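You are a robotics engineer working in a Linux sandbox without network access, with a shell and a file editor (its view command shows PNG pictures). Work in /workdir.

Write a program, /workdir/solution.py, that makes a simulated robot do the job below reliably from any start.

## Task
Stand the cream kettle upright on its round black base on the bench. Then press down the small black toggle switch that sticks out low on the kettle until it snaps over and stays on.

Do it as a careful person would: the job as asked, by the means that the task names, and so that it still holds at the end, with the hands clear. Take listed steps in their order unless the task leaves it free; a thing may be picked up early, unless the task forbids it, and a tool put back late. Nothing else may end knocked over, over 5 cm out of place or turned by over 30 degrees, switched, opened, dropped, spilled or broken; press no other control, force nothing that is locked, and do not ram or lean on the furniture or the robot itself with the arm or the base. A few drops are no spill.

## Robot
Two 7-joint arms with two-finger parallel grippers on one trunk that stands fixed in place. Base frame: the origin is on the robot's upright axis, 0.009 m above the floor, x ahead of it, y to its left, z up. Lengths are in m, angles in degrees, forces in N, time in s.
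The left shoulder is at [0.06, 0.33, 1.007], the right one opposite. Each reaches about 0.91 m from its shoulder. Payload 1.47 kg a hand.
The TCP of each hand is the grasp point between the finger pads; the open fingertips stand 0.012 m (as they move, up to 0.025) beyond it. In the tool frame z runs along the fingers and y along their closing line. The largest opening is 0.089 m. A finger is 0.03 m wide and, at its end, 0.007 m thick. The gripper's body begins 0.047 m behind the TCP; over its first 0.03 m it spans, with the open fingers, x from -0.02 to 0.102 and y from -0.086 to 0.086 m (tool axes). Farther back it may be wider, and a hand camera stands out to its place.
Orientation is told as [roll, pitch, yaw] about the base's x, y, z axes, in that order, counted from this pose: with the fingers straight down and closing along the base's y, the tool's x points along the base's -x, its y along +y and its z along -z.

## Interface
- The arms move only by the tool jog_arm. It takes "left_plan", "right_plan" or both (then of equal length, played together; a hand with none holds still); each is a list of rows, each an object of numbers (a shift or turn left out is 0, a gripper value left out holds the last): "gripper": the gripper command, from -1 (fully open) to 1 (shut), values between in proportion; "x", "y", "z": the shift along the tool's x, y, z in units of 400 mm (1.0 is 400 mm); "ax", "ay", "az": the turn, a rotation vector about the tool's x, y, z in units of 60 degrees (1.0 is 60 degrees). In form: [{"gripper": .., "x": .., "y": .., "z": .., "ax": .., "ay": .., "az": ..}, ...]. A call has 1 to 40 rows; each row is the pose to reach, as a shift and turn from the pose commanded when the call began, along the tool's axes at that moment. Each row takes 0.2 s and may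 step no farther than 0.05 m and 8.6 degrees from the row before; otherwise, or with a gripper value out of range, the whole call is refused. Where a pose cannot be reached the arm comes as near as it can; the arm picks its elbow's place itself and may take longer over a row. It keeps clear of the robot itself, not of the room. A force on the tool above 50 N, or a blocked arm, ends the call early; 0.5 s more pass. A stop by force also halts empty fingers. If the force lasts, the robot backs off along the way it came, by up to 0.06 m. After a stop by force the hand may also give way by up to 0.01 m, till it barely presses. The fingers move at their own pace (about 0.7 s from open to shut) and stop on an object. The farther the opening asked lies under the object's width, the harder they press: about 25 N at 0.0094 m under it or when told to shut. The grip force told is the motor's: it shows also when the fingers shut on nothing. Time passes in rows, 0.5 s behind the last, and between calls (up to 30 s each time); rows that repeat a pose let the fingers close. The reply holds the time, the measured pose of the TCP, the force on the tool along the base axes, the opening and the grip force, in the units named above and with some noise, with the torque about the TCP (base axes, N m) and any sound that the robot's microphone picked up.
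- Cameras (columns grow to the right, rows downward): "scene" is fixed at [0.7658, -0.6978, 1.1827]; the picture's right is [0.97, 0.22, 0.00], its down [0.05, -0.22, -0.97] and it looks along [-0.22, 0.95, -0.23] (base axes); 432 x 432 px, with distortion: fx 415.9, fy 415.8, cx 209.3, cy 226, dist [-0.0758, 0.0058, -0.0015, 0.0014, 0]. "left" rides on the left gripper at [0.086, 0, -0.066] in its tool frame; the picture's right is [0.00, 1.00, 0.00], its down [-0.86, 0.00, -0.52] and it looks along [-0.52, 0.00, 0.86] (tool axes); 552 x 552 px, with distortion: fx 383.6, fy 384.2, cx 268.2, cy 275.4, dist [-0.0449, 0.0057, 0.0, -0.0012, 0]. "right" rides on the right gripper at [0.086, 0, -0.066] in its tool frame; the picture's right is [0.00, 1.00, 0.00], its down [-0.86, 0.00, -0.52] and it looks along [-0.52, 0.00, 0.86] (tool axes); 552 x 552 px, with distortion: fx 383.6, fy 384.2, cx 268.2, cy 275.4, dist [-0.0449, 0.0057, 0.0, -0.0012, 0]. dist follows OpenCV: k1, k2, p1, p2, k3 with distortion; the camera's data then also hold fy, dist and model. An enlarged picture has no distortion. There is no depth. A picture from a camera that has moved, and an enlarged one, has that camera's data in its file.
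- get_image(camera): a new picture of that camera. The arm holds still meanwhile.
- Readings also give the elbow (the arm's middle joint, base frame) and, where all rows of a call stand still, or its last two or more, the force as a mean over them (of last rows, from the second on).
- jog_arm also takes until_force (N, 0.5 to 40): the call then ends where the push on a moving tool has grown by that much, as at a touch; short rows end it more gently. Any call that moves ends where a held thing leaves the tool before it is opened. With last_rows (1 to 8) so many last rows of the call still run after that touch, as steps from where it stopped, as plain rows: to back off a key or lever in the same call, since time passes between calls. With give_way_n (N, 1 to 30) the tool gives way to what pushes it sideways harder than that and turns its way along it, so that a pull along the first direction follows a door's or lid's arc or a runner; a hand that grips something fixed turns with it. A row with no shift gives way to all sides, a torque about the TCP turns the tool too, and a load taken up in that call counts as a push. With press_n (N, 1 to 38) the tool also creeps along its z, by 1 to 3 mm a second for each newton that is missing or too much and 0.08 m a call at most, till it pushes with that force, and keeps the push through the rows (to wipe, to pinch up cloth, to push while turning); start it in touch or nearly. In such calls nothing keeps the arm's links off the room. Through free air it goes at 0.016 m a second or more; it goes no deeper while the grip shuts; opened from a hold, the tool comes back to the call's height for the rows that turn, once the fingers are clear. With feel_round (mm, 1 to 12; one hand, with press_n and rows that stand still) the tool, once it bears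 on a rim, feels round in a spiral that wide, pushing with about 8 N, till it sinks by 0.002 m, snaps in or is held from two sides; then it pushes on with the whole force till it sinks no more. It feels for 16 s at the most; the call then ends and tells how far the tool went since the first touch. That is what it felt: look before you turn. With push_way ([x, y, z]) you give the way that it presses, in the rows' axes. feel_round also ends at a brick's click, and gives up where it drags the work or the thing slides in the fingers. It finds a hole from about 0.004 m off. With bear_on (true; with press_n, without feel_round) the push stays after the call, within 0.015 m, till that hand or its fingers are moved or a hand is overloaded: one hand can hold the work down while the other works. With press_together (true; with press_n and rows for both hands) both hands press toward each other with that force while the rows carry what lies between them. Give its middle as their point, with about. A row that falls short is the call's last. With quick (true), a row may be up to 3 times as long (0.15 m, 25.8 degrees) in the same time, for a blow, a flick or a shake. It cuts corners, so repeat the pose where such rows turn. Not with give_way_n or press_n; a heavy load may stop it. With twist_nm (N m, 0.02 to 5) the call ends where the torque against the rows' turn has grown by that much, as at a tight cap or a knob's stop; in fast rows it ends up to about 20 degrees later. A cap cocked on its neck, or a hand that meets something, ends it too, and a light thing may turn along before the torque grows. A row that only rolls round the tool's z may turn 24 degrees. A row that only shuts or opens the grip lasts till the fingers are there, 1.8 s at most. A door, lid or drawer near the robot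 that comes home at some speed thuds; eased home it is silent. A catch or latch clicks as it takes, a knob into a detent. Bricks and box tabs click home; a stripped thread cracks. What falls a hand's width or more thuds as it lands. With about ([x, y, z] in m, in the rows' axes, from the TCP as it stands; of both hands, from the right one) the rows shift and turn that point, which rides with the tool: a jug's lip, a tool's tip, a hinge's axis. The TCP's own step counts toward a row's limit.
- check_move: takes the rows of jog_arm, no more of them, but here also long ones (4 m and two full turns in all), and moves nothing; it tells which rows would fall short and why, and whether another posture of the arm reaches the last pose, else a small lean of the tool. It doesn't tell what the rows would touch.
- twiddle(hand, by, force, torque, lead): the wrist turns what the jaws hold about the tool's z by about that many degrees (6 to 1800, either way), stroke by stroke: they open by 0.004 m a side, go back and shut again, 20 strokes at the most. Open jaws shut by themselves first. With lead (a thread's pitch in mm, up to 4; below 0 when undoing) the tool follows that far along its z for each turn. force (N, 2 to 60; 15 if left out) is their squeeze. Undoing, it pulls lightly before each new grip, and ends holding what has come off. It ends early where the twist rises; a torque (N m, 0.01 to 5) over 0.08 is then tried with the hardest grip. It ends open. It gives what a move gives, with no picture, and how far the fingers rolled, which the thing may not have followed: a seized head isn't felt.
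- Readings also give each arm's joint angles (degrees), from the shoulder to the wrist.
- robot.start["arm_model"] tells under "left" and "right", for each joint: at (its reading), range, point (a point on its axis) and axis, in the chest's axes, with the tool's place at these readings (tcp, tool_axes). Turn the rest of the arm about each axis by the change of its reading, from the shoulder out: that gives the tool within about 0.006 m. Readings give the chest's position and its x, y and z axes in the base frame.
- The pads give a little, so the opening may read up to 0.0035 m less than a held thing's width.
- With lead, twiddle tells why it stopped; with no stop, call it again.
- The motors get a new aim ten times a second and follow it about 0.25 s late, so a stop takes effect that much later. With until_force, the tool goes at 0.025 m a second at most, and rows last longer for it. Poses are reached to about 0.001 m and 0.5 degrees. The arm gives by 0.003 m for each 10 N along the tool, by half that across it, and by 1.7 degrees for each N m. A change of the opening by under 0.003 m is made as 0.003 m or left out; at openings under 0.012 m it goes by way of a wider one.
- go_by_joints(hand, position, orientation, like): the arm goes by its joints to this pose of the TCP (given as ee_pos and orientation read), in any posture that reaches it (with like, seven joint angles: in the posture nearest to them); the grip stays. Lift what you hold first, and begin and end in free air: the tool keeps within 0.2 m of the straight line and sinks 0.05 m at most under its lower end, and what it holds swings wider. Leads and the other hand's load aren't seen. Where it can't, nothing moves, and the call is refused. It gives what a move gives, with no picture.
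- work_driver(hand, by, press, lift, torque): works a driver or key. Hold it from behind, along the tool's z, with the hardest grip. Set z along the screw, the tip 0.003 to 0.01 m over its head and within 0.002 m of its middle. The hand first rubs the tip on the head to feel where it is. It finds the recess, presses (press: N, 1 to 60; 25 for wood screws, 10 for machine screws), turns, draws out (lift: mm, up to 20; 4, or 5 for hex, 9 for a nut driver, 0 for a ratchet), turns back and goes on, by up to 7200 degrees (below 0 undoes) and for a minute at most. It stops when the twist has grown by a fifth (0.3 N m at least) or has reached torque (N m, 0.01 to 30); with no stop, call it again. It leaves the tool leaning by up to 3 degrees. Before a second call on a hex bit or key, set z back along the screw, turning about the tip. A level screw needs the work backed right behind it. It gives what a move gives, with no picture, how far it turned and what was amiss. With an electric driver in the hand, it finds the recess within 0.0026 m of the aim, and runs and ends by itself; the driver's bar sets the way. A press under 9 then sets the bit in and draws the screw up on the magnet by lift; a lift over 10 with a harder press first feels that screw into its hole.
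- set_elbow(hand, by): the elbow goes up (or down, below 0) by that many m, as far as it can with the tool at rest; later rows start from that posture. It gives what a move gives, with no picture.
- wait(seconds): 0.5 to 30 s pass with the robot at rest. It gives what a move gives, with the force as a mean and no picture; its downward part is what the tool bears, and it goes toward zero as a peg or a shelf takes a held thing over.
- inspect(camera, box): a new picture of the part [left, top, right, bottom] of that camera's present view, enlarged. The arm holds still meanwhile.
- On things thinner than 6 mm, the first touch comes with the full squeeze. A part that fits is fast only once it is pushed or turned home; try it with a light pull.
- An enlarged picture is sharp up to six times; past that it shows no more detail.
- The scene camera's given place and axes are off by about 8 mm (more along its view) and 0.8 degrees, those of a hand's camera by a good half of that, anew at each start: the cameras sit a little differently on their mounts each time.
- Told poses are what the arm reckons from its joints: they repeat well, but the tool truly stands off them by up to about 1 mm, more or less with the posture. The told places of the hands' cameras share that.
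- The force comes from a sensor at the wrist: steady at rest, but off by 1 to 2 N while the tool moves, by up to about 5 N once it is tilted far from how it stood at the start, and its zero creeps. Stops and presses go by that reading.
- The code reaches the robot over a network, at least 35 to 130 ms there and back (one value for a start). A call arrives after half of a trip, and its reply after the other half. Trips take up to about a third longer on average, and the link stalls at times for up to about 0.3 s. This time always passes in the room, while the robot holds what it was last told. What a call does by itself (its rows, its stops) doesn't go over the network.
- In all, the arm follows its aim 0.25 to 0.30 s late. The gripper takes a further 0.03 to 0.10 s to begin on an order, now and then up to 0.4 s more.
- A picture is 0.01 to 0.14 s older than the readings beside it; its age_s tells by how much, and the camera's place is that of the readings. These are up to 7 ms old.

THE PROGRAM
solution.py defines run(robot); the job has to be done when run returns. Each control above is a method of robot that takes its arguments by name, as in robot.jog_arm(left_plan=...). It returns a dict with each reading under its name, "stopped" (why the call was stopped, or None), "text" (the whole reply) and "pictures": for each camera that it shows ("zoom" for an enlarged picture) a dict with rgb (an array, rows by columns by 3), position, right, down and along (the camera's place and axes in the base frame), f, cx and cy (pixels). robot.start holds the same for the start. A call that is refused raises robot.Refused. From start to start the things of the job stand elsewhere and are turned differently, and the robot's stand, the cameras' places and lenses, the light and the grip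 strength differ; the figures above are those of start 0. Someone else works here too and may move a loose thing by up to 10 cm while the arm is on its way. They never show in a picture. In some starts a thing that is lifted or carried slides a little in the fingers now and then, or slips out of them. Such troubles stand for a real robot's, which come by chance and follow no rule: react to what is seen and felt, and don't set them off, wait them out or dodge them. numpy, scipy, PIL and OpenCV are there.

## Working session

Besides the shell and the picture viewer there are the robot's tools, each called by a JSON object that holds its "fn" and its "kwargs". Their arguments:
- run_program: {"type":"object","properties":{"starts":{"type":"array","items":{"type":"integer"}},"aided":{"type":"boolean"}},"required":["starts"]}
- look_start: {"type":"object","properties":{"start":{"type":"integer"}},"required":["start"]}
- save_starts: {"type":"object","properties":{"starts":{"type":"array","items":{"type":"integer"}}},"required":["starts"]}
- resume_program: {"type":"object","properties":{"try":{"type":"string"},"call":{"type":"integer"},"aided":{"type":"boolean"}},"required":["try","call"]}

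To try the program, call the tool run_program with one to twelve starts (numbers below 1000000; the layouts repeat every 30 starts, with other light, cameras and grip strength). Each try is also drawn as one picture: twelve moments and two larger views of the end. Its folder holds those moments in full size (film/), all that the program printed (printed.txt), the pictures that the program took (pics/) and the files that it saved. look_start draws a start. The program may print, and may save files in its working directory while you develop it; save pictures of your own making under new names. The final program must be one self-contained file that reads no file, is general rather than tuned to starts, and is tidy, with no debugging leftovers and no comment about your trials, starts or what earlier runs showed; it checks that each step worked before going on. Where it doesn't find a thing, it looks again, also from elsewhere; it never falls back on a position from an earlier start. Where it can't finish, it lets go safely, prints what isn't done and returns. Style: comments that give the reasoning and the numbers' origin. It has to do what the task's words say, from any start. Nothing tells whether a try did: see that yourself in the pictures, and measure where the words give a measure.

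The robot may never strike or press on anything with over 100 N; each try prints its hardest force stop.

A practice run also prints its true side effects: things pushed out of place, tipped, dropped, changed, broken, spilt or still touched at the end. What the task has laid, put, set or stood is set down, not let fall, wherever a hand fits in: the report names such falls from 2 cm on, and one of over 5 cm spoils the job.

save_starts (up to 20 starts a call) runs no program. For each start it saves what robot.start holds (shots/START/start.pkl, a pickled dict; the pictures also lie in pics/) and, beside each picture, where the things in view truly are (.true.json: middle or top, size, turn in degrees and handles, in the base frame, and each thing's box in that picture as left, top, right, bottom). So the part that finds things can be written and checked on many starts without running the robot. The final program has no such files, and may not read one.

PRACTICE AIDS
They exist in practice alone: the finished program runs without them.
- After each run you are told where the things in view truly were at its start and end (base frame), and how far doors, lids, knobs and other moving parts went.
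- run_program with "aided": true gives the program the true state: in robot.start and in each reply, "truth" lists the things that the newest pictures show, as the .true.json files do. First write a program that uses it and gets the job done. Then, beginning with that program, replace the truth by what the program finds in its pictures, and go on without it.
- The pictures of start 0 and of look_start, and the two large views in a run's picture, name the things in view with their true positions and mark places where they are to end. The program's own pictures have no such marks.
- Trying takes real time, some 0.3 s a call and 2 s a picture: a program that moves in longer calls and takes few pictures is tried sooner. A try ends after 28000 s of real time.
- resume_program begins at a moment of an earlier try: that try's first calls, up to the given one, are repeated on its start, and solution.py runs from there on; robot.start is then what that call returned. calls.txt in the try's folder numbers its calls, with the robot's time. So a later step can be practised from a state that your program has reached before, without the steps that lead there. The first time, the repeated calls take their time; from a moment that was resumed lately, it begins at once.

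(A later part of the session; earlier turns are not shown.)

```bash
cd /workdir && cat src/c_vision.py
```

```text
# ---------------------------------------------------------------- seeing

class View:
    """One picture, with the balls that cover the robot's arms in it."""

    def __init__(self, picture, camera, arms):
        self.camera = CAMERAS.index(camera)
        axes = np.column_stack([picture[name] for name in ("right", "down", "along")])
        self.told = self.pose = Pose(np.array(picture["position"]), Rotation.from_matrix(axes).as_matrix())
        self.focal = np.array([picture["f"], picture.get("fy", picture["f"])])
        self.middle = np.array([picture["cx"], picture["cy"]])
        self.lens = picture.get("dist", np.zeros(5))
        rgb = cv2.GaussianBlur(np.asarray(picture["rgb"], np.float32), (0, 0), 0.7)
        self.size = np.array(rgb.shape[1::-1])
        # The light differs, so all levels are shares of the picture's white, which is the bench.
        rgb /= max(np.percentile(rgb.mean(axis=2), 95), 1.0)
        self.rgb, self.grey = rgb, rgb.mean(axis=2)
        self.dark = np.clip((0.55 - rgb.max(axis=2)) / 0.2, 0, 1)
        self.pale = np.clip((rgb.min(axis=2) - 0.3) / 0.15, 0, 1)
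        middles, radii = (np.concatenate(part) for part in zip(*(arm.balls() for arm in arms)))
        # A hand camera sits among the balls of its own hand, which don't hide anything from it.
        keep = self.told.inverse().apply(middles)[:, 2] > radii + 0.005
        self.middles, self.radii = middles[keep], radii[keep]

    def mount(self, error):
        """Correct the told camera pose by a shift and a turn (radians) in its own axes."""
        self.pose = self.told @ Pose(error[:3], Rotation.from_rotvec(error[3:]).as_matrix())

    def project(self, points):
        """Pixels and depths."""
        local = (points - self.pose.p) @ self.pose.R
        depth = np.maximum(local[..., 2], 1e-3)
        x, y = np.clip(local[..., 0] / depth, -2, 2), np.clip(local[..., 1] / depth, -2, 2)
        k1, k2, p1, p2, k3 = self.lens
        r2 = x * x + y * y
        gain = 1 + r2 * (k1 + r2 * (k2 + r2 * k3))
        bent = np.stack([x * gain + 2 * p1 * x * y + p2 * (r2 + 2 * x * x),
                         y * gain + p1 * (r2 + 2 * y * y) + 2 * p2 * x * y], axis=-1)
        return bent * self.focal + self.middle, depth

    def in_frame(self, pixels, depth):
        return (depth > 0.04) & np.all((pixels > 4) & (pixels < self.size - 5), axis=-1)

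    def box_round(self, point, radius):
        """The box for an enlarged picture of this ball; None if it is out of view or large already."""
        pixel, depth = self.project(point)
        half = radius * self.focal[0] / depth
        if not self.in_frame(pixel, depth) or half > self.size.min() / 3:
            return None
        pixel = np.clip(pixel, half, self.size - 1 - half)
        return np.r_[pixel - half, pixel + half].astype(int).tolist()

    def bare(self):
        """Which pixels have the colour of the bench, which fills the brightest part of the picture."""
        rgb = cv2.GaussianBlur(self.rgb, (0, 0), 1.3)
        rgb /= np.median(rgb[self.grey >= np.percentile(self.grey, 80)], axis=0)
        # Shadows take away up to half of the light, but tint it by less than an eighth.
        return (rgb.mean(axis=2) > 0.45) & (np.ptp(rgb, axis=2) < 0.125 * rgb.mean(axis=2))

    def robot_depth(self):
        """For each pixel, the depth of the robot's part in it."""
        image = np.full(self.grey.shape, np.inf, np.float32)
        pixels, depths = self.project(self.middles)
        for i in np.argsort(-depths):
            radius = self.radii[i] * self.focal[0] / depths[i]
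            cv2.circle(image, tuple(pixels[i].astype(int).tolist()), int(radius), float(depths[i]), -1)
        return image

    def shares(self, image, points, robot_depth, shown=True):
        """Mean of an image over the points of the last axis that show, and their share of all."""
        pixels, depth = self.project(points)
        column, row = np.moveaxis(np.clip(np.rint(pixels), 0, self.size - 1).astype(int), -1, 0)
        shown = shown & self.in_frame(pixels, depth) & (depth < robot_depth[row, column])
        return (image[row, column] * shown).sum(-1) / np.maximum(shown.sum(-1), 1), shown.mean(-1)


def behind_balls(points, eye, middles, radii):
    rays, spans = unit(points - eye), middles - eye
    along = rays @ spans.T
    miss2 = np.sum(spans * spans, axis=1) - along ** 2
    nearer = along < np.linalg.norm(points - eye, axis=1)[:, None] - radii / 2
    return np.any((miss2 < radii ** 2) & (along > 0) & nearer, axis=1)


def behind_body(points, eye):
    """Which points the kettle's body hides; all in the kettle's frame."""
    way = points[..., None, :] + np.linspace(0.005, 0.35, 48)[:, None] * unit(eye - points)[..., None, :]
    height = way[..., 2]
    inside = (level_norm(way) < body_radius(height) - 0.001) & (height > 0) & (height < LID_MIDDLE[2])
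    return inside.any(axis=-1)


def paddle_point(radius, aside, height, angle):
    """A point of the switch in the kettle's frame, with the switch turned down by this angle."""
    pivot = np.array([SWITCH_PIVOT[0], 0.0, SWITCH_PIVOT[1]])
    points = np.stack(np.broadcast_arrays(radius, aside, height), axis=-1)
    return ((points - pivot) @ turn([0, 1, 0], angle).T + pivot) @ turn(UP, SWITCH_BEARING).T


# Points on an edge between black and light, the edge's direction, and the way to its light side.
Edges = namedtuple("Edges", "points along outward part")
# The parts: foot and lid, which are round; handle and gauge, which tell the turn; the switch; the base.
ROUND, TELLTALE, PADDLE, BASE = range(4)


def join_edges(pieces):
    return Edges(*(np.concatenate(column) for column in zip(*pieces)))


def pick_edges(edges, keep):
    return Edges(*(column[keep] for column in edges))


def edge_piece(points, along, outward, part, keep=True):
    points, along, outward = np.broadcast_arrays(points, along, outward)
    edges = Edges(points, unit(along), unit(outward), np.full(len(points), part))
    return pick_edges(edges, np.broadcast_to(keep, len(points)))


def dome_edges(middle, axes, eye, count):
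    """The upper half of an ellipsoid's outline."""
    sight = (eye - middle) / axes
    distance = np.linalg.norm(sight)
    side = unit(np.cross(sight, UP))
    top = np.cross(side, sight / distance)
    angle = np.linspace(0, np.pi, count)[:, None]
    outward = np.cos(angle) * side + np.sin(angle) * top
    along = np.cos(angle) * top - np.sin(angle) * side
    points = middle + axes * (sight / distance ** 2 + np.sqrt(1 - distance ** -2) * outward)
    return edge_piece(points, axes * along, axes * outward, ROUND, points[:, 0] > -0.04)    # not by the spout


def kettle_edges(eye, switch, over_base):
    """The outlines of the kettle's black parts as seen from the eye; all in the kettle's frame."""
    def faces(points, least):
        return np.sum(unit(eye - points) * heading(bearing(points)), axis=1) > least

    ring = heading(np.arange(0, 360, 4.0))
    foot = FOOT_RADIUS * ring
    pieces = [edge_piece(foot + BAND_TOP * UP, np.cross(UP, ring), UP, ROUND, faces(foot, 0.1)),
              dome_edges(LID_MIDDLE, LID_AXES, eye, 25), dome_edges(KNOB_MIDDLE, KNOB_AXES, eye, 7)]
    if not over_base:                       # there the foot is black on black
        pieces.append(edge_piece(foot - 0.0006 * ring, np.cross(UP, ring), -UP, ROUND, faces(foot, 0.1)))

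    places = np.linspace(0.006, 0.211, 50)
    line, along = HANDLE_LINE(places), unit(HANDLE_LINE(places, 1))
    across = np.cross(along, unit(eye - line))
    for outward in (unit(across), -unit(across)):
        pieces.append(edge_piece(line + TUBE_RADIUS * outward, along, outward, TELLTALE,
                                 np.linalg.norm(across, axis=1) > 0.6))     # not where seen end on

    heights = np.linspace(GAUGE_HEIGHTS[0] + 0.009, GAUGE_HEIGHTS[1] - 0.009, 10)[:, None]
    for angle, sign in zip(GAUGE_BEARINGS, (-1, 1)):
        points = body_radius(heights) * heading(angle) + heights * UP
        pieces.append(edge_piece(points, points[-1] - points[0], sign * heading(angle + 90), TELLTALE,
                                 faces(points, 0.35)))

    (near, far), half = PADDLE_RADII, PADDLE_HALF_WIDTH
    corners = np.array([[near, -half], [far, -half], [far, half], [near, half]])
    for a, b in zip(corners, corners[1:]):
        ends = paddle_point(*np.array([a, b]).T, PADDLE_OUTLINE[0], switch)
        outward = unit(np.cross(ends[1] - ends[0], UP))
        lower = (eye - ends[0]) @ outward > 0
        flat = a + np.linspace(0.2, 0.8, 6)[:, None] * (b - a)
        points = paddle_point(*flat.T, PADDLE_OUTLINE[0 if lower else 1], switch)
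        pieces.append(edge_piece(points, ends[1] - ends[0], outward + (-UP if lower else UP), PADDLE))
    return join_edges(pieces)


def base_edges(base, eye):
    """The base's outline: its lower edge toward the eye and its upper edge beyond."""
    ring = heading(np.arange(0, 360, 3.0))
    points = base + BASE_RADIUS * ring
    front = (np.sum((eye - points) * ring, axis=1) > 0)[:, None]
    return edge_piece(points + np.where(front, 0, BASE_OUTLINE_TOP) * UP, np.cross(UP, ring),
                      ring + np.where(front, -UP, UP), BASE)


def match_edges(view, edges, reach):
    """Look across each edge, this many m either way, for a step from black to light.

    Gives the distance to the step in pixels (nan for none), how that distance changes as the
    point moves, the pixels to a metre, and whether the background is light enough to tell.
    """
    pixels, depth = view.project(edges.points)
    slopes = np.stack([view.project(edges.points + 1e-4 * axis)[0] - pixels for axis in np.eye(3)], 2) / 1e-4
    along = np.einsum("nij,nj->ni", slopes, edges.along)
    normal = unit(np.stack([along[:, 1], -along[:, 0]], axis=1))
    gradient = np.einsum("ni,nij->nj", normal, slopes)
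    sign = np.sign(np.sum(gradient * edges.outward, axis=1))[:, None]
    normal, gradient = sign * normal, sign * gradient
    scale = view.focal[0] / depth
    span = max(2.0, reach * np.median(scale))

    steps = np.arange(-np.ceil(span) - 2, np.ceil(span) + 2.1, 0.5)
    probes = pixels[:, None] + steps[:, None] * normal[:, None]
    profile = map_coordinates(view.grey, [probes[..., 1], probes[..., 0]], order=1, mode="nearest")
    rise, inner, outer, steps = profile[:, 6:-2] - profile[:, 2:-6], profile[:, :-8], profile[:, 8:], steps[4:-4]
    peak = (rise >= np.roll(rise, 1, 1)) & (rise >= np.roll(rise, -1, 1)) & (rise > 0.06)
    peak[:, [0, -1]] = False
    score = rise * (peak & (inner < 0.7 * outer) & (inner < 0.6)) * np.exp(-0.5 * (steps / span) ** 2)
    index, best = np.arange(len(pixels)), np.clip(score.argmax(axis=1), 1, len(steps) - 2)
    before, at, after = (rise[index, best + k] for k in (-1, 0, 1))
    offset = steps[best] + 0.25 * (before - after) / np.minimum(before - 2 * at + after, -1e-6)
    found = score[index, best] > 0
    return np.where(found, offset, np.nan), gradient, scale, found | (outer[:, len(steps) // 2] > 0.4)


class Estimate:
    """Where the things are and how the cameras sit, with the covariance of it all.

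    Shifts are in m and turns in radians.  The kettle has a place, a lean about x and y, and a yaw.
    """
    BASE, KETTLE, SWITCH, SIZE = slice(18, 21), slice(21, 27), 27, 28

    def __init__(self):
        self.x = np.zeros(self.SIZE)
        self.x[self.BASE] = self.x[self.KETTLE][:3] = WORK_PLACE
        # The mounts' errors are those in the robot's description, largest along the view.
        hand, scene = [0.0025, 0.0025, 0.006] + [0.006] * 3, [0.005, 0.005, 0.01] + [0.009] * 3
        self.cov = np.diag(np.square(2 * hand + scene + [1.0, 1.0, 0.02] + [1.0] * 7))
        self.hits, self.tested = np.zeros((2, len(CAMERAS), 4))      # edges, by camera and part

    def copy(self):
        other = Estimate()
        other.x, other.cov = self.x.copy(), self.cov.copy()
        return other

    @property
    def base(self):
        """Middle of the base's underside."""
        return self.x[self.BASE].copy()

    @property
    def bench(self):
        return self.base[2]

    @property
    def kettle(self):
        place, lean, yaw = np.split(self.x[self.KETTLE].copy(), [3, 5])
        return Pose(place, Rotation.from_rotvec([*lean, 0]).as_matrix() @ turn(UP, np.degrees(yaw[0])))

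    @property
    def switch(self):
        return np.degrees(self.x[self.SWITCH])

    def shows_switch(self, angle):
        """Whether the switch is clearly nearer to this end of its travel than to the other."""
        spread = np.degrees(np.sqrt(self.cov[self.SWITCH, self.SWITCH]))
        return abs(self.switch - angle) + 3 * spread < SWITCH_TRAVEL / 2

    def forget(self, first, values, spreads):
        """Start anew on these unknowns, with these guesses."""
        index = np.arange(first, first + len(values))
        self.cov[index, :] = self.cov[:, index] = 0
        self.x[index], self.cov[index, index] = values, np.square(spreads)

    def guess_kettle(self, pose):
        """Start anew on the kettle and its switch."""
        slant = np.cross(UP, pose.R[:, 2])
        yaw = bearing(Rotation.from_rotvec(-slant).apply(pose.R[:, 0]))
        self.forget(self.KETTLE.start, [*pose.p, *slant[:2], *np.radians([yaw, SWITCH_TRAVEL / 2])],
                    [0.03, 0.03, 0.01, 0.03, 0.03, 0.3, np.radians(SWITCH_TRAVEL)])

    def guess_base(self, place):
        self.forget(self.BASE.start, place[:2], [0.03, 0.03])

    def stand_level(self, height):
        """Take in that the kettle stands level, this high over the bench."""
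        H = np.zeros((3, self.SIZE))
        H[0, [23, 20]], H[1, 24], H[2, 25] = (1, -1), 1, 1
        gain = self.cov @ H.T @ np.linalg.inv(H @ self.cov @ H.T + np.diag(np.square([0.0004, 0.002, 0.002])))
        self.x = self.x + gain @ ([height, 0, 0] - H @ self.x)
        self.cov = self.cov - gain @ H @ self.cov

    def mount(self, views):
        for view in views:
            view.mount(self.x[6 * view.camera:6 * view.camera + 6])

    def edges(self, view, with_kettle, with_base):
        """The edges that this view should show."""
        kettle, pieces = self.kettle, []
        eye = kettle.inverse().apply(view.pose.p)
        if with_kettle:
            over_base = with_base and level_norm(kettle.p - self.base) < BASE_RADIUS + FOOT_RADIUS
            own = kettle_edges(eye, self.switch, over_base)
            pieces.append(Edges(kettle.apply(own.points), own.along @ kettle.R.T, own.outward @ kettle.R.T, own.part))
        if with_base:
            pieces.append(base_edges(self.base, view.pose.p))
        edges = join_edges(pieces)
        edges = pick_edges(edges, view.in_frame(*view.project(edges.points)))
        hidden = behind_balls(edges.points, view.pose.p, view.middles, view.radii)
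        if with_kettle:
            hidden |= behind_body(kettle.inverse().apply(edges.points), eye)
        return pick_edges(edges, ~hidden)

    def fit(self, views, with_kettle=True, with_base=True):
        """Pull the outlines onto the pictures' edges, first from far and then ever more closely."""
        # Each picture also has errors of its own: the arm stands off its told pose by up to
        # 1 mm, and blur or glare moves all edges to one side by a fraction of a pixel.
        own_spread = np.array([0.0005] * 3 + [0.001] * 3 + [0.3])
        count = self.SIZE + 7 * len(views)
        prior = np.diag(np.r_[np.zeros(self.SIZE), np.tile(own_spread ** -2, len(views))])
        prior[:self.SIZE, :self.SIZE] = np.linalg.inv(self.cov)
        start = np.r_[self.x, np.zeros(count - self.SIZE)]
        state = start.copy()
        for reach in (0.02, 0.016, 0.012, 0.008, 0.005, 0.003, 0.002, 0.002):
            normal, pull = prior.copy(), prior @ (start - state)
            self.hits[:] = self.tested[:] = 0
            kettle = self.kettle
            for i, view in enumerate(views):
                mount, own = 6 * view.camera, self.SIZE + 7 * i
                view.mount(state[mount:mount + 6] + state[own:own + 6])
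                edges = self.edges(view, with_kettle, with_base)
                if len(edges.points) < 8:
                    continue
                offset, gradient, scale, testable = match_edges(view, edges, reach)
                offset = offset - state[own + 6]
                self.tested[view.camera] += np.bincount(edges.part, testable, 4)
                self.hits[view.camera] += np.bincount(edges.part, np.abs(offset) < np.maximum(1.0, 0.0012 * scale), 4)

                J = np.zeros((len(offset), count))
                on_base = (edges.part == BASE)[:, None]
                J[:, self.BASE] = gradient * on_base
                J[:, self.KETTLE] = np.hstack([gradient, np.cross(edges.points - kettle.p, gradient)]) * ~on_base
                lever = edges.points - kettle.apply(paddle_point(SWITCH_PIVOT[0], 0, SWITCH_PIVOT[1], 0))
                hinge = kettle.R @ heading(SWITCH_BEARING + 90)
                J[:, self.SWITCH] = np.cross(lever, gradient) @ hinge * (edges.part == PADDLE)
                J[:, mount:mount + 6] = J[:, own:own + 6] = -np.hstack(
                    [gradient @ view.pose.R, np.cross(edges.points - view.pose.p, gradient) @ view.pose.R])
                J[:, own + 6] = 1

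                # Edges are good to about 0.3 pixels and the model to 0.3 mm.  Neighbours err alike,
                # so four count as one, and those far off count little.
                spread = np.hypot(0.3, max(0.0003, (reach - 0.002) / 3) * scale)
                offset = np.nan_to_num(offset, nan=1e6)
                weight = (offset < 1e5) / (spread ** 2 + offset ** 2 / 2) / 4
                normal += J.T @ (weight[:, None] * J)
                pull += J.T @ (weight * offset)
            state += np.linalg.solve(normal, pull)
            self.x = state[:self.SIZE].copy()
        self.cov = np.linalg.inv(normal)[:self.SIZE, :self.SIZE]
        return self

    def support(self, *parts):
        """Share of these parts' edges that the last fit found; a handful of edges proves little."""
        hits, tested = self.hits[:, parts].sum(axis=1), self.tested[:, parts].sum(axis=1)
        # Other things may hide a part from the fixed camera; then the hands' pictures have to prove more.
        return max(hits.sum() / (tested.sum() + 8), hits[:-1].sum() / (tested[:-1].sum() + 24))

    # Right fits find nine tenths of their edges, wrong ones less than half.
    def shows_kettle(self):
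        return min(self.support(ROUND), self.support(TELLTALE, PADDLE)) > 0.6

    def shows_base(self):
        return self.support(BASE) > 0.6


def best_cells(score_of, bench, count):
    """The best few separate places on the bench within the arms' reach, on a 1 cm grid."""
    x, y = np.meshgrid(np.arange(0.1, 1.15, 0.01), np.arange(-1.1, 1.1, 0.01), indexing="ij")
    cells = np.stack([x, y, np.full_like(x, bench)], axis=-1)
    score = score_of(cells.reshape(-1, 1, 3)).reshape(x.shape)
    peaks = np.flatnonzero((score == maximum_filter(score, size=7)) & (score > 0))
    return cells.reshape(-1, 3)[peaks[np.argsort(-score.flat[peaks])[:count]]]


def kettle_guesses(views, height):
    """Likely poses of the kettle: a pale body between a black lid and a black foot, then its handle."""
    depths = [view.robot_depth() for view in views]

    def place_score(cells):
        total = 0.0
        for view, depth in zip(views, depths):
            front = heading(bearing(view.pose.p - cells) + np.linspace(-55, 55, 5))
            body = np.concatenate([cells + body_radius(h) * front + h * UP for h in (0.04, 0.1, 0.165)], 1)
            lid = cells + 0.035 * heading(np.arange(0, 360, 60.0)) + (LID_MIDDLE[2] + LID_AXES[2]) * UP
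            # The band is thin, so it may lie a few pixels off.
            near_dark = cv2.dilate(view.dark, np.ones((9, 9), np.uint8))
            parts = [view.shares(view.pale, body, depth), view.shares(view.dark, lid, depth),
                     view.shares(near_dark, cells + FOOT_RADIUS * front + BAND_TOP / 2 * UP, depth)]
            total = total + sum(shown * np.log(np.clip(mean, 0.05, 0.8) / 0.4) for mean, shown in parts)
        return total

    yaws = np.arange(0, 360, 5.0)
    marks = np.vstack([HANDLE_LINE(np.linspace(0.015, 0.2, 16)),
                       paddle_point(np.array([0.105, 0.112, 0.119]), 0, SWITCH_PIVOT[1], 0),
                       [body_radius(h) * heading(GAUGE_BEARINGS[1] - 5) + h * UP for h in (0.05, 0.09, 0.13)]])
    marks = marks @ turn(UP, yaws).transpose(0, 2, 1)
    for place in best_cells(place_score, height, 4):
        score = 0.0
        for view, depth in zip(views, depths):
            near_dark = cv2.dilate(view.dark, np.ones((5, 5), np.uint8))
            mean, shown = view.shares(near_dark, place + marks, depth, ~behind_body(marks, view.pose.p - place))
            score = score + shown * (mean - 0.4)
        peaks = np.flatnonzero(score == maximum_filter(score, size=7, mode="wrap"))
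        for i in peaks[np.argsort(-score[peaks])[:3]]:
            yield upright(place, yaws[i])


def base_guesses(views, bench, kettle):
    """Likely places of the base: a black disc with a light ring round it."""
    ring = heading(np.arange(0, 360, 30.0))

    def score(cells):
        total = 0.0
        for view in views:
            depth = view.robot_depth()
            clear = ~behind_body(kettle.inverse().apply(cells + BASE_FLOOR * UP), kettle.inverse().apply(view.pose.p))
            parts = [view.shares(view.dark, cells + (BASE_RADIUS - 0.015) * ring + BASE_FLOOR * UP, depth, clear),
                     view.shares(1 - view.dark, cells + (BASE_RADIUS + 0.025) * ring + BASE_FLOOR * UP, depth, clear)]
            total = total + sum(shown * np.log(np.clip(mean, 0.05, 1) / 0.55) for mean, shown in parts)
        return total

    return best_cells(score, bench, 4)


def locate(known, views, expected):
    """Fit kettle and base to these views, or None.

    Either thing may have been moved since the last look, so its last place (expected for the
    kettle) is only the first guess, and the whole bench is searched where that doesn't fit.
    """
    def attempt(kettle, base):
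        estimate = known.copy()
        estimate.guess_kettle(kettle)
        estimate.guess_base(known.base if base is None else base)
        return estimate.fit(views, with_base=base is not None)

    def kettle_candidates():
        if expected is not None:
            yield expected
        for rise in (0.0, BASE_FLOOR, -0.015):
            known.mount(views)
            yield from list(kettle_guesses(views, known.bench + rise))

    def base_candidates(kettle):
        known.mount(views)
        yield from base_guesses(views, known.bench, kettle)
        yield kettle.p

    for guess in kettle_candidates():
        estimate = attempt(guess, None if expected is None else known.base)
        if not estimate.shows_kettle():
            continue
        if estimate.shows_base():
            return estimate
        kettle = estimate.kettle
        for base in base_candidates(kettle):
            estimate = attempt(kettle, base)
            if estimate.shows_kettle() and estimate.shows_base():
                return estimate
        return None
    return None
```

```bash
cd /workdir && cat src/d_plan.py
```

```text
# ---------------------------------------------------------------- planning

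# The grip on the handle's upright, low enough for the open inner finger to pass under the top bar.
# The upright stays on the pads' front half, because the fingertips fold over one that lies deeper.
GRIP_POINT, GRIP_SHORT = np.array([0.1228, 0.0, 0.125]), 0.003
# Rolled by this much, the fingers' edges bear 0.05 m apart, and the kettle's 1.5 N m about the
# handle just balances the squeeze.  A little dip keeps the wrist well above the bench.
GRIP_ROLL, GRIP_DIPS = 27.0, (10.0, 0.0, 22.0)
GRIP_WIDTH = 0.042              # the opening at which both edges touch the handle
GRIP_OPENING = GRIP_WIDTH + 0.018
FINGER_HALF_WIDTH = 0.015
STAND_OFF = 0.08                # the hand takes its last look from this far back
CARRY_HEIGHT = BASE_RIM + 0.014     # clears the base, yet a slip would hardly be a fall
HOVER = 0.35                    # over the bench; swings this high pass over all that stands on it
STOP_GAP = BASE_RADIUS + KETTLE_SPAN    # a stop on the bench keeps this far from the base's middle
SLIDE_HEIGHT = 0.065            # above the switch, and less than the foot's radius so that it won't tip
SLIDE_GAP = 0.02                # the fingers come down this far beside the body
PRESS_RADIUS = 0.114            # middle of the paddle
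PRESS_EDGE = np.array([-FINGER_HALF_WIDTH, 0.0, FINGERTIP])     # lower edge of the shut fingers

CAMERA_PLACE, CAMERA_LEAN = np.array([0.086, 0.0, -0.066]), 31.0    # on the hand, from its description

# A move takes the tool from a stand-off pose to a pose at the kettle, both in the kettle's frame,
# and the kettle to a goal.
Move = namedtuple("Move", "arm stand_off tool goal")
Route = namedtuple("Route", "hover posture room sweep")


def kettle_gap(points):
    """Distance from the kettle's body, handle, knob, spout and switch; all in its frame."""
    height = np.minimum(points[..., 2], LID_MIDDLE[2] + LID_AXES[2])
    body = np.hypot(np.maximum(level_norm(points) - body_radius(height), 0), points[..., 2] - height)
    spout = [TUBE_RADIUS - FOOT_RADIUS, 0, BODY_TOP - TUBE_RADIUS]
    knobs = np.vstack([HANDLE_LINE(np.linspace(0, 0.217, 20)), KNOB_MIDDLE, spout,
                       paddle_point(PRESS_RADIUS, 0.0, SWITCH_PIVOT[1], 0)])
    return np.minimum(body, np.linalg.norm(points[..., None, :] - knobs, axis=-1).min(axis=-1) - TUBE_RADIUS)


def hand_gap(tool, balls=HAND_BALLS):
    """The distance from the kettle to these balls of the hand."""
    return np.min(kettle_gap(tool.apply(balls[:, :3])) - balls[:, 3])


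@cache
def grip_poses():
    """Tool poses on the handle from either side, with the camera on top and leaning outward; each with a cost."""
    return [(Pose(GRIP_POINT, tool_axes(90 * side, dip, GRIP_ROLL * side)).backed(GRIP_SHORT),
             abs(dip - GRIP_DIPS[0]) / 40) for side in (1, -1) for dip in GRIP_DIPS]


def slide_poses(back):
    """Tool poses whose shut fingers touch the body at this bearing, each with its stand-off pose and a cost."""
    spot = (body_radius(SLIDE_HEIGHT) + FINGER_HALF_WIDTH) * heading(back) + SLIDE_HEIGHT * UP
    for side in (1, -1):
        for aside in (90, 65, 40):
            # The dip lifts the hand over low things on the bench, and the roll turns its camera outward.
            tool = Pose(spot, tool_axes(back + 180 - side * aside, 30, side * 90)).backed(FINGERTIP / 2)
            beside = tool.shifted(SLIDE_GAP * heading(back))
            if hand_gap(tool) > 0.003 and hand_gap(beside, finger_balls(0)) > 0.008:
                yield tool, beside.backed(STAND_OFF), abs(aside - 65) / 100


@cache
def press_poses():
    """Tool poses that touch the paddle and clear the kettle, each with a cost for its slant."""
    spot, poses = paddle_point(PRESS_RADIUS, 0.0, PADDLE_TOP, 0), []
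    for aside in range(-90, 91, 15):
        for dip in (35, 45, 55):
            R = tool_axes(SWITCH_BEARING + 180 + aside, dip)
            poses.append((Pose(spot - R @ PRESS_EDGE, R), 0.3 * (aside / 90) ** 2 + abs(dip - 45) / 100))
    return [(tool, cost) for tool, cost in poses if hand_gap(tool) > 0.012]


def strain(arm, tool, places, yaws):
    """Cost of holding the tool so on a kettle at these places and yaws, where a whole carry counts 1."""
    axes = turn(UP, yaws)
    tcp, along = places + axes @ tool.p, axes @ tool.R[:, 2]
    spare = arm.chain.spare_reach(tcp, along)
    bend = np.abs(wrap(bearing(along) - bearing(tcp - arm.chain.shoulder)))
    # The last centimetres of reach leave no room for corrections, and a hand that points
    # across the arm swings the wrist out wide among the other things.
    cost = 2 * np.clip(1 - spare / 0.08, 0, None) ** 2 + 0.5 * (bend / 90) ** 4
    return np.where(spare > 0.012, cost, np.inf)


def carries(arms, kettle, base):
    """The carries that may come next, each with the cost of the whole job by way of it."""
    span = level_norm(base - kettle.p)
    # Stops lie on the line between kettle and base, which is sure to be on the bench.
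    shares = 1 - np.arange(0, span - STOP_GAP, 0.03)[:, None] / span
    places = np.vstack([base + BASE_FLOOR * UP, base + shares * (kettle.p - base) * [1, 1, 0]])
    yaws = np.arange(0, 360, 10.0)
    holds = [(arm, grip, 1 + cost, strain(arm, grip, places[:, None], yaws))
             for arm in arms for grip, cost in grip_poses()]

    # What is left to do from each place and yaw: on the base the press, elsewhere further carries.
    rest = np.full((len(places), len(yaws)), np.inf)
    rest[0] = np.min([strain(arm, tool, places[0], yaws) + cost for arm in arms for tool, cost in press_poses()], 0)
    for _ in range(3):
        rest[1:] = np.min([cost + table + np.min(table + rest) for _, _, cost, table in holds], axis=0)[1:]

    swing = np.abs(wrap(yaws - kettle.yaw))
    rest[(level_norm(places - kettle.p)[:, None] < 0.004) & (swing < 20)] = np.inf      # that would change nothing
    for arm, grip, cost, table in holds:
        total = cost + strain(arm, grip, kettle.p, kettle.yaw) + table + rest + swing / 400
        for place, yaw in zip(*np.unravel_index(np.argsort(total, axis=None)[:16], total.shape)):
            yield total[place, yaw], Move(arm, grip.backed(STAND_OFF), grip, upright(places[place], yaws[yaw]))


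def clutter(views, kettle):
    """Points round the kettle that no camera shows as bare bench: other things, and all beyond the edge."""
    x, y = np.meshgrid(*2 * [np.arange(-0.3, 0.3, 0.006)])      # finer than the edge's brown strip
    cells = kettle.p + np.column_stack([x.ravel(), y.ravel(), np.zeros(x.size)])
    bare, hidden = False, True
    for view in views:
        rays = (view.pose.p - cells) / (view.pose.p[2] - kettle.p[2])
        behind = np.any([kettle_gap(kettle.inverse().apply(cells + height * rays)) < 0.02
                         for height in np.arange(0, KETTLE_HEIGHT, 0.02)], axis=0)
        bare |= view.shares(view.bare(), cells[:, None], view.robot_depth(), ~behind[:, None])[0] > 0.5
        hidden &= behind
    return cells[~bare & ~hidden]


def slides(arms, kettle, base, in_the_way):
    """Ways to slide a kettle whose handle is out of reach nearer or sideways, over bare bench."""
    for course in bearing(kettle.p) + np.arange(90, 271, 15):
        poses = list(slide_poses(course + 180 - kettle.yaw))
        for length in np.arange(0.03, 0.16, 0.03):
            goal = kettle.shifted(length * heading(course))
            # A few points may be specks on the bench.  The handle's lower end is 0.03 m up.
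            met = np.sum(kettle_gap(goal.inverse().apply(in_the_way + 0.03 * UP)) < 0.012)
            if met > 5 or level_norm(goal.p - base) < BASE_RADIUS + FOOT_RADIUS + 0.02:
                break
            # Where one slide is not enough, the best is the one that brings the handle nearest.
            nearest = min(level_norm(goal.apply(GRIP_POINT) - arm.chain.shoulder) for arm in arms)
            rest = min(min(cost for cost, _ in carries(arms, goal, base)), 20 * nearest)
            for arm in arms:
                for tool, stand_off, cost in poses:
                    cost += strain(arm, tool, np.array([kettle.p, goal.p]), kettle.yaw).sum()
                    yield cost + rest + 3 * length, Move(arm, stand_off, tool, goal)


def presses(arms, kettle):
    for arm in arms:
        for tool, cost in press_poses():
            yield strain(arm, tool, kettle.p, kettle.yaw) + cost, Move(arm, tool.backed(STAND_OFF), tool, kettle)


def hover_over(arm, pose, bench):
    """Where the hand changes between swinging and jogging: high, and a little nearer to stay in reach."""
    return pose.shifted((bench + HOVER - pose.p[2]) * UP + 0.05 * heading(bearing(arm.chain.shoulder - pose.p)))


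def find_route(arm, hover, steps, kettle, bench):
    """The posture at the hover pose from which the arm gets through these steps with most room, or None.

    A step is a pose of the tool and one of the kettle.  The route also holds the balls that the arm sweeps.
    """
    chain = arm.chain
    seeds = np.random.default_rng(0).uniform(0.8 * chain.low, 0.8 * chain.high, (150, 7))
    first, there = chain.solve(np.vstack([arm.joints, chain.rest, seeds]), hover, 40)
    q = first = first[there]
    if not len(first):
        return None

    # Each kind of room counts from 0, which is too tight, to 1, which is plenty.
    rooms, sweep = [(chain.joint_room(first) - 4) / 26], []
    for share in np.linspace(0, 1, 12)[1:]:
        middles, radii = chain.balls(arm.joints + share * (first - arm.joints), GRIP_OPENING)
        rooms += [((kettle_gap(kettle.inverse().apply(middles)) - radii).min(axis=1) - 0.02) / 0.04,
                  ((middles[..., 2] - radii)[:, 2:].min(axis=1) - bench - 0.1) / 0.1]
        sweep.append(middles)
    links = slice(2, len(LINK_RADII))       # those that reach over the bench
    for tool, moved in steps:
        before, (q, there) = q, chain.solve(q, tool, 6)
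        middles, radii = chain.balls(q, GRIP_OPENING)
        rooms += [np.where(there, (chain.joint_room(q) - 4) / 26, -1),
                  (60 - np.degrees(np.abs(q - before).max(axis=1))) / 40,
                  ((kettle_gap(moved.inverse().apply(middles[:, links])) - radii[links]).min(axis=1) - 0.02) / 0.04,
                  ((middles[..., 2] - radii)[:, links].min(axis=1) - bench - 0.03) / 0.1]
        sweep.append(middles)
    room = np.minimum(np.min(rooms, axis=0), 1.0)
    # Among roomy postures a near one is best, since it makes the smallest swing.
    best = np.argmax(np.where(room > 0, room - np.degrees(np.abs(first - arm.joints)).mean(axis=1) / 150, -9))
    return Route(hover, first[best], room[best], (np.array(sweep)[:, best], radii)) if room[best] > 0 else None


def route_of(move, kettle, bench):
    """The route down to the stand-off pose, in to the kettle, with it to the goal, and out and up again."""
    arm, stand_off, tool, goal = move
    hover = hover_over(arm, kettle @ stand_off, bench)
    way_in = [hover, kettle @ stand_off, kettle @ tool]
    way_out = [goal @ tool, goal @ stand_off, hover_over(arm, goal @ stand_off, bench)]
    steps = [(pose, kettle) for pose in fill_in(way_in, 0.05, 10)]
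    steps += [(pose @ tool, pose) for pose in fill_in([kettle, goal], 0.04, 8)]
    steps += [(pose, goal) for pose in fill_in(way_out, 0.05, 10)]
    return find_route(arm, hover, steps, kettle, bench)


def choose(options, kettle, bench):
    """The move with the least sum of cost and want of room, and its route; or None."""
    best, least = None, np.inf
    for cost, move in sorted(options, key=lambda option: option[0])[:60]:
        if cost >= least - 0.2:             # no later one can be much better
            break
        route = route_of(move, kettle, bench)
        if route and cost + 1 - route.room < least:
            best, least = (move, route), cost + 1 - route.room
    return best


def lookouts(arm, target, bench, sweep):
    """Tool poses from which this arm's camera sees the target past the other arm's sweep, best first."""
    middles, radii = sweep
    near = np.linalg.norm(middles[:, -1] - target, axis=1) < 0.3
    blockers = middles[near].reshape(-1, 3), np.tile(radii, near.sum())
    marks = target + FOOT_RADIUS * heading(np.arange(0, 360, 45.0))
    ahead = bearing(target - arm.chain.shoulder)
    options = []
    for aside in range(-45, 91, 15):
        for reach in (0.24, 0.31, 0.38):
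            eye = arm.chain.shoulder + reach * heading(ahead + arm.side * aside)
            eye[2] = bench + HOVER + 0.04
            dip = np.degrees(np.arctan2(eye[2] - target[2], level_norm(target - eye)))
            R = tool_axes(bearing(target - eye), dip + CAMERA_LEAN, 180)
            pose = Pose(eye - R @ CAMERA_PLACE, R)
            spans = np.linalg.norm(pose.apply(HAND_BALLS[:, :3])[:, None, None] - middles, axis=-1)
            gap = (spans - radii - HAND_BALLS[:, 3, None, None]).min()
            if gap > 0.08:
                hidden = behind_balls(marks, eye, *blockers).mean()
                options.append((np.linalg.norm(target - eye) + 0.3 * hidden - min(gap, 0.2), pose))
    return [pose for _, pose in sorted(options, key=lambda option: option[0])]
```

```bash
cd /workdir && cat src/e_job.py dev/wrap.py dev/build.sh dev/show.py dev/tp.py
```

```text
# ---------------------------------------------------------------- the job

GUARD = 6.0             # a push that tells of a touch: the force reading is off by up to 2 N while moving
HANGING, RESTING = 9.0, 3.0         # of the kettle's 14 N the hand bears more, or less, than this
WHOLE_KETTLE = 0.17     # radius of a ball round its middle that holds all of it
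PRESS_FORCES = (12.0, 17.0, 22.0, 25.0)     # the kettle would tip at about 28 N on the paddle
ROUNDS = 16             # a plain job takes two moves, an awkward one with mishaps about eight


class Job:
    def __init__(self, robot):
        self.robot = robot
        readings = dict(robot.start)
        self.arms = [Arm(robot, hand, readings) for hand in HANDS]
        self.world, self.expected = Estimate(), None    # expected: the kettle's pose by the last look or move
        self.views = []
        self.seated = self.switched_on = False
        self.presses = 0
        self.setbacks = []                              # the moves that did not work

    def other(self, arm):
        return self.arms[1 - self.arms.index(arm)]

    # ------------------------------------------------------------ looking

    def pictures(self):
        """A picture from each camera, then enlarged ones of the place where the kettle should be."""
        views = [View(self.robot.get_image(camera=camera)["pictures"][camera], camera, self.arms)
                 for camera in CAMERAS]
        for camera, view in zip(CAMERAS, views):
            box = self.expected and view.box_round(self.expected.p + 0.1 * UP, WHOLE_KETTLE)
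            if box:
                views.append(View(self.robot.inspect(camera=camera, box=box)["pictures"]["zoom"], camera, self.arms))
        return views

    def take_in(self, views, held=False):
        """Bring the estimate up to date.  False if the views don't show both kettle and base."""
        found = locate(self.world, views, self.expected)
        if found is None:
            return False
        kettle, offset = found.kettle, level_norm(found.kettle.p - found.base)
        # Resting on the dish's rim, the kettle would stand 3 mm higher and lean by over 2 degrees.
        self.seated = (not held and offset < 0.005 and kettle.tilt < 1.2
                       and abs(kettle.p[2] - found.bench - BASE_FLOOR) < 0.003)
        if self.seated or (not held and offset > BASE_RADIUS + FOOT_RADIUS and kettle.tilt < 3):
            found.stand_level(BASE_FLOOR if self.seated else 0.0)
        if not self.seated or found.shows_switch(0.0):
            self.switched_on = False
        self.world, self.expected, self.views = found, found.kettle, views
        return True

    def look(self, held=False):
        if not self.take_in(self.pictures(), held):
            raise Trouble("the pictures don't show both kettle and base")
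        return self.world.kettle

    def watch(self, arm, target, sweep=None, rank=0):
        """Aim this arm's camera at the target, from a place outside the other arm's sweep."""
        if sweep is None:
            middles, radii = self.other(arm).balls()
            sweep = middles[None], radii
        kettle, bench = self.expected or self.world.kettle, self.world.bench
        for pose in lookouts(arm, target, bench, sweep)[rank:rank + 6]:
            route = find_route(arm, pose, [], kettle, bench)
            if route and arm.swing_to(pose, route.posture):
                return True
        return False

    def survey(self):
        """Look with both hands where the things should be, then from elsewhere, then all along the bench."""
        target = ((self.expected or self.world.kettle).p + self.world.base) / 2
        places = [target, target] + [turn(UP, angle) @ WORK_PLACE for angle in (0, -35, 35, -70, 70)]
        for number, place in enumerate(places):
            for arm in self.arms:
                self.watch(arm, place + 0.05 * UP, rank=8 * (number % 2))
            if self.take_in(self.pictures()):
                return
            if number == 1:                 # what was known may have been wrong
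                self.world, self.expected = Estimate(), None
        raise GiveUp("kettle and base can't both be seen")

    # ------------------------------------------------------------ the moves

    def perform(self, move, route, opening, work):
        """Go down to the stand-off pose, check that nothing has been moved, work, and go up again."""
        arm, planned = move.arm, self.world

        def check_places():
            kettle = self.look()
            shift = max(level_norm(kettle.p - planned.kettle.p), level_norm(self.world.base - planned.base))
            if shift > 0.015 or abs(wrap(kettle.yaw - planned.kettle.yaw)) > 6:
                raise Trouble("the kettle or its base has been moved")
            return kettle

        if not self.watch(self.other(arm), (planned.kettle.p + move.goal.p) / 2 + 0.05 * UP, route.sweep):
            raise Trouble("the other arm finds no place out of the way")
        arm.set_fingers(opening)
        if not arm.swing_to(route.hover, route.posture):
            raise Trouble("the arm finds no way to the kettle")
        kettle = check_places()
        try:
            if not arm.move(kettle @ move.stand_off, until_force=GUARD):
                raise Trouble("the hand did not get down to the kettle")
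            work(move, check_places())
        finally:
            self.withdraw(arm)

    def withdraw(self, arm):
        """Up to where the arm may swing, but never with a finger caught in the handle."""
        for _ in range(3):
            arm.move(hover_over(arm, arm.aim, self.world.bench), until_force=GUARD)
            if arm.pose.p[2] > self.world.bench + HOVER - 0.05:
                return
            arm.move(arm.aim.backed(0.04), until_force=GUARD)
        raise GiveUp("the hand does not come free")

    def carry(self, move, kettle):
        """Grip the handle and take the kettle to the goal.  Whatever happens, it is set down before the hand opens."""
        arm, _, grip, goal = move
        empty = arm.feel()[2]

        def load():
            return empty - arm.feel()[2]

        def take(kettle, *goals, **options):
            """Take the kettle from this pose through the goals, and see where it then is."""
            hold = kettle.inverse() @ arm.aim
            way = [pose @ hold for pose in fill_in([kettle, *goals], 0.01, 3)]
            if not arm.reaches(way):
                raise Trouble("the arm can't take the kettle there")
            arrived = arm.play(way, **options)
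            self.expected = arm.aim @ hold.inverse()
            if not arrived:
                raise Trouble("the carry was stopped")
            if load() < HANGING:
                raise Trouble("the kettle no longer hangs in the hand")
            kettle = self.look(held=True)
            if kettle.tilt > 12:
                raise Trouble("the kettle has slipped")
            return kettle

        try:
            if not arm.move(kettle @ grip, until_force=GUARD):
                raise Trouble("the fingers met something on their way in")
            kettle = self.look()
            if np.linalg.norm((kettle @ grip).p - arm.pose.p) > 0.006:      # they have 0.009 m a side
                raise Trouble("the handle is not between the fingers")
            arm.set_fingers(0)
            if abs(arm.read("width") - GRIP_WIDTH) > 0.007:
                raise Trouble("the fingers missed the handle")
            kettle = take(kettle, self.lifted(kettle))
            if goal.p[2] > self.world.bench + BASE_FLOOR / 2:
                self.bring_over_base(kettle, goal.yaw, take)
            else:
                take(kettle, self.lifted(kettle), self.lifted(goal), until_force=GUARD)
        finally:
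            self.set_down(arm, load)

    def lifted(self, kettle):
        return upright([*kettle.p[:2], self.world.bench + CARRY_HEIGHT], kettle.yaw)

    def bring_over_base(self, kettle, yaw, take):
        """In legs, each from a new look: up to the base, over its middle, and down to just above its rim."""
        for _ in range(7):
            offset, rise = level_norm(kettle.p - self.world.base), kettle.p[2] - self.world.bench
            if offset < 0.0015 and kettle.tilt < 1.0 and rise < BASE_RIM + 0.008:
                return
            above = upright(self.world.base + (BASE_RIM + 0.005) * UP, yaw)
            if offset < 0.01:
                kettle = take(kettle, above, until_force=GUARD)
            else:
                share = 1 - STOP_GAP / offset if offset > STOP_GAP + 0.06 else 1.0
                level = self.lifted(kettle)
                kettle = take(kettle, level, level.toward(self.lifted(above), share), until_force=GUARD)
        # The dish's sloping rim takes up what is left, and the next look tells whether it did.

    def set_down(self, arm, load):
        """Lower the hand till it bears nothing, open it, and draw it out of the handle."""
        for _ in range(15):
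            bears = load()
            if bears < RESTING:
                break
            if bears > HANGING:
                arm.move(arm.aim.shifted(-0.05 * UP), step=0.002, until_force=bears - RESTING)
            else:
                arm.move(arm.aim.shifted(-0.0015 * UP))
        arm.set_fingers(GRIP_OPENING)
        # A kettle that has slid in the grip leaves less room under its top bar.
        lower = arm.aim.shifted(-0.005 * UP)
        arm.move(lower, lower.backed(STAND_OFF), until_force=GUARD)
        on_base = level_norm(self.expected.p - self.world.base) < 0.01
        self.expected = upright([*self.expected.p[:2], self.world.bench + BASE_FLOOR * on_base], self.expected.yaw)

    def slide(self, move, kettle):
        arm, stand_off, tool, goal = move
        beside = stand_off.backed(-STAND_OFF)
        try:
            if not arm.move(kettle @ beside, until_force=GUARD):
                raise Trouble("the fingers met something on their way down")
            arrived = arm.move(goal @ tool, until_force=15)     # more than any friction of its weight
            self.expected = arm.pose @ tool.inverse()
            arm.move(self.expected @ beside)
            if not arrived:
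                raise Trouble("the kettle does not slide")
        finally:
            arm.move(arm.aim.backed(STAND_OFF), until_force=GUARD)

    def press(self, move, kettle):
        """Push the paddle down, harder at each try, and see whether it stays down."""
        if self.presses == len(PRESS_FORCES):
            raise GiveUp("the switch does not stay down")
        arm, force, touch = move.arm, PRESS_FORCES[self.presses], kettle @ move.tool
        above = touch.shifted(0.008 * UP)
        try:
            if not arm.move(above, until_force=GUARD):
                raise Trouble("the fingers met something on their way to the switch")
            self.presses += 1
            # The paddle goes down by 0.011 m, and the arm gives by about 0.0006 m for each newton.
            arm.move(touch.shifted(-(0.011 + 0.0006 * force) * UP), step=0.001, until_force=force)
            arm.move(above, step=0.01)
        finally:
            arm.move(arm.aim.backed(STAND_OFF), step=0.01)
        self.look()
        self.switched_on = self.seated and self.world.shows_switch(SWITCH_TRAVEL)
        if not self.switched_on:
            raise Trouble("the switch is not down")

    def next_move(self):
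        """Press if the kettle is seated; else, or if no arm reaches the switch, carry; else slide."""
        kettle, base = self.world.kettle, self.world.base
        if kettle.tilt > 25:
            raise GiveUp("the kettle has fallen over")
        kinds = [(self.carry, GRIP_OPENING, lambda: carries(self.arms, kettle, base))]
        if self.seated:
            kinds.insert(0, (self.press, 0.0, lambda: presses(self.arms, kettle)))
        elif kettle.tilt < 1:
            kinds.append((self.slide, 0.0, lambda: slides(self.arms, kettle, base, clutter(self.views[:2], kettle))))
        for work, opening, options in kinds:
            plan = choose(((cost + self.doubt(move), move) for cost, move in options()), kettle, self.world.bench)
            if plan:
                try:
                    return self.perform(*plan, opening, work)
                except Trouble as why:
                    self.setbacks.append(plan[0])
                    return print(f"Looking again: {why}.")
        raise GiveUp("no arm reaches " + ("it" if self.seated else "the kettle's handle"))

    def doubt(self, move):
        """Extra cost of a move like one that did not work, so that others get their turn."""
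        return 0.3 * sum(old.arm is move.arm and np.allclose(old.tool.R, move.tool.R) for old in self.setbacks)

    def do(self):
        self.take_in([View(self.robot.start["pictures"][camera], camera, self.arms) for camera in CAMERAS])
        for _ in range(ROUNDS):
            self.survey()
            if self.seated and self.switched_on:
                return
            self.next_move()
        raise GiveUp("too many moves did not work")


def run(robot):
    job = Job(robot)
    try:
        job.do()
        print("Done: the kettle stands on its base and its switch is on.")
    except (GiveUp, robot.Refused) as why:
        missing = "the switch is not on" if job.seated else "the kettle is not on its base and the switch is not on"
        print(f"Not done: {missing}, because {why}.")

# ======== DEV LOGGING ========
import time as _time
np.set_printoptions(precision=1, suppress=True, linewidth=250)
_LOG = open("log.txt", "w")
def _log(*a):
    print(*a, file=_LOG, flush=True)
class _Spy:
    def __init__(s, robot):
        s._r = robot; s.start = robot.start; s.Refused = robot.Refused; s.n = 0; s.T = {}; s.note(robot.start)
    def note(s, r):
        for t in r.get("truth") or []:
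            s.T[t["name"] + ("_goal" if "top" in t else "")] = t
    def __getattr__(s, name):
        f = getattr(s._r, name)
        def call(**kw):
            s.n += 1
            try: r = f(**kw)
            except s.Refused as e:
                _log(f"  #{s.n} {name} REFUSED {e}"); raise
            s.note(r)
            if name in ("jog_arm", "go_by_joints", "wait", "set_elbow"):
                h = kw.get("hand") or ("left" if "left_plan" in kw else "right" if "right_plan" in kw else s.h)
                s.h = h
                g = lambda k: r[h + "_" + k]
                opt = {k: v for k, v in kw.items() if k in ("until_force", "give_way_n")}
                snd = [l for l in r["text"].split("\n") if "sound" in l.lower() or "heard" in l.lower()]
                _log(f"  #{s.n} t{r['clock']} {name} {h} {len(kw.get(h+'_plan',[]))} {opt} p{g('ee_pos')} o{g('orientation')} F{g('contact_force')} T{g('torque')} w{g('width')} g{g('gripper_force')} q{np.round(g('joint angles')).astype(int).tolist()} {r['stopped'] or ''} {snd or ''}")
            return r
        return call
_play = Arm.play
def _play2(self, way, opening=None, **o):
    ok = _play(self, way, opening, **o)
    _log("      off", (self.pose.p - way[-1].p) * 1000, way[-1].turn_to(self.pose), "" if ok else "SHORT")
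    return ok
Arm.play = _play2
_take = Job.take_in
def _take2(self, views, *a, **k):
    t = _time.process_time(); ok = _take(self, views, *a, **k); e = self.world; T = self.robot.T
    msg = f"LOOK #{self.robot.n} {len(views)}v {_time.process_time()-t:.1f}s {'ok' if ok else 'FAILED'} K{np.round(e.kettle.p*1000,1)} yaw {e.kettle.yaw:.1f} tilt {e.kettle.tilt:.1f} rel{(e.kettle.p-e.base)*1000} sw {e.switch:.1f} seated {self.seated} sup {[round(float(e.support(i)),2) for i in range(4)]} n{e.tested.sum(0).astype(int)}"
    if "kettle" in T and "kettle base_goal" in T:
        k = T["kettle"]; c = np.array(k["centre"]) - e.kettle.R @ [0.0316, 0, 0.098]
        b = np.array(T["kettle base_goal"]["top"]) - BASE_FLOOR * UP
        msg += f"\n     ERR K{(e.kettle.p-c)*1000} yaw {wrap(e.kettle.yaw-k['yaw']):.1f} B{(e.base-b)*1000} | true rel{(c-b)*1000} tilt {k['tilt']} sw {T.get('kettle switch',{}).get('now')} lid {T.get('kettle lid',{}).get('now')}"
    _log(msg); return ok
Job.take_in = _take2
_perform = Job.perform
def _perform2(self, m, r, *a):
    _log(f"PLAN {a[-1].__name__} {m.arm.hand} goal {np.round(m.goal.p*1000)} yaw {m.goal.yaw:.0f} course {bearing(m.tool.R[:,2]):.0f} dip {-np.degrees(np.arcsin(m.tool.R[2,2])):.0f} room {r.room:.2f} q{np.degrees(r.posture).round()}")
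    try: return _perform(self, m, r, *a)
    except Trouble as e:
        _log("TROUBLE", e); raise
Job.perform = _perform2
_run = run
def run(robot):
    _run(_Spy(robot))
#!/bin/bash
# usage: build.sh [extra dev files...]
cd /workdir && cat src/a_head.py src/b_arm.py src/c_vision.py src/d_plan.py src/e_job.py "$@" > solution.py && python3 -m py_compile solution.py && wc -l solution.py
"""compact view of a run's log: show.py run_dir [first_call last_call]"""
import re, sys
lines = open(sys.argv[1] + "/log.txt").read().split("\n")
a, b = (int(sys.argv[2]), int(sys.argv[3])) if len(sys.argv) > 3 else (0, 10**9)
n = 0; out = []
for l in lines:
    m = re.match(r"\s*(?:LOOK )?#(\d+)", l)
    if m: n = int(m.group(1))
    if not a <= n <= b: continue
    m = re.match(r"\s*#(\d+) t(\S+) (\w+) (\w+) (\d+) (\{.*?\}) p(\[.*?\]) o(\[.*?\]) F(\[.*?\]) T(\[.*?\]) w(\S+) g(\S+) q(\[.*?\]) (.*)", l)
    if m:
        g = m.groups()
        out.append(f"#{g[0]} t{g[1]} {g[2][:3]} {g[3][0]}{g[4]} z{g[6].split(',')[2][:-1]} F{g[8].replace(' ','')} w{float(g[10])*1000:.1f} g{g[11]} {g[13].strip()[:70]}")
    elif l.startswith("      off"): out[-1:] = [(out[-1] if out else "") + " " + re.sub(r"\s+", " ", l.strip()).split("]")[0] + "]" + (" SHORT" if "SHORT" in l else "")]
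    elif l.startswith("LOOK"): out.append(re.sub(r"\s+", " ", re.sub(r"K\[.*?\] | n\[.*", "", l)))
    elif l.startswith("     ERR"): out[-1] += " |" + re.sub(r"\s+", " ", l.split("|")[1]).replace(" lid -0.0", "").replace(" lid 0.0", "")
    else: out.append(l)
print("\n".join(out))
import sys,glob,json,pickle,time,types
import numpy as np
src=''.join(open(f'/workdir/src/{n}.py').read() for n in('a_head','b_arm','c_vision','d_plan'));exec(src)
np.set_printoptions(precision=2,suppress=True,linewidth=200)
def things(s):
    T={}
    for f in glob.glob(f'shots/{s}/pics/*.true.json'):
        for t in json.load(open(f))['things']: T[t['name']+('_goal' if 'top' in t else '')]=t
    return T
def true(s):
    T=things(s)
    k=T['kettle'];c=np.array(k['centre'])-0.0316*heading(k['yaw']);c[2]=k['foot_top_z'][0];b=np.array(T['kettle base_goal']['top']);b[2]=c[2]
    return c,k['yaw'],b
def setup(s):
    st=pickle.load(open(f'shots/{s}/start.pkl','rb'));rb=types.SimpleNamespace(start=st);rd=dict(st);arms=[Arm(rb,h,rd) for h in HANDS]
    return st,arms
def clearance(T,sweep):
    m,r=sweep;out=[]
    for n,t in T.items():
        if n.startswith('kettle') or 'size' not in t or 'centre' not in t or len(t['size'])<3: continue
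        P=upright(t['centre'],t.get('yaw',0)).inverse().apply(m)
        d=np.linalg.norm(np.maximum(np.abs(P)-np.array(t['size'])/2,0),axis=-1)-r
        out.append((round(float(d.min()),3),n))
    return sorted(out)[:1]
def plan_all(arms,k,b):
    out=[]
    for stage in range(7):
        t=time.time();on=level_norm(k.p-b)<0.01
        for kind in ([presses] if on else [])+[carries,pushes]:
            c=choose(kind(arms,k,b),k,b[2])
            if c: break
        if not c: return out+['NOTHING']
        m,r=c;z=m.tool.R[:,2]
        o=[a for a in arms if a is not m.arm][0];L=lookouts(o,(m.goal.p+k.p)/2,b[2],r.sweep)
        out.append('%s %s c%d d%d room %.2f%s%s %.0fs'%(kind.__name__[:4],m.arm.hand[0],round(float(bearing(z))),round(-np.degrees(np.arcsin(z[2]))),r.room,'' if kind is presses else ' ->(%.2f %.2f) %d'%(*m.goal.p[:2],round(m.goal.yaw)),'' if L else ' NOLOOK',time.time()-t))
        k=m.goal
        if kind is presses: return out
    return out+['LOOP']
if __name__=='__main__':
  for s in (map(int,sys.argv[1:]) if len(sys.argv)>1 else range(30)):
    st,arms=setup(s);c,yaw,b=true(s);k=upright(c,yaw);print(s,c[:2],round(yaw),b[:2],' | '.join(plan_all(arms,k,b)),flush=True)
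```

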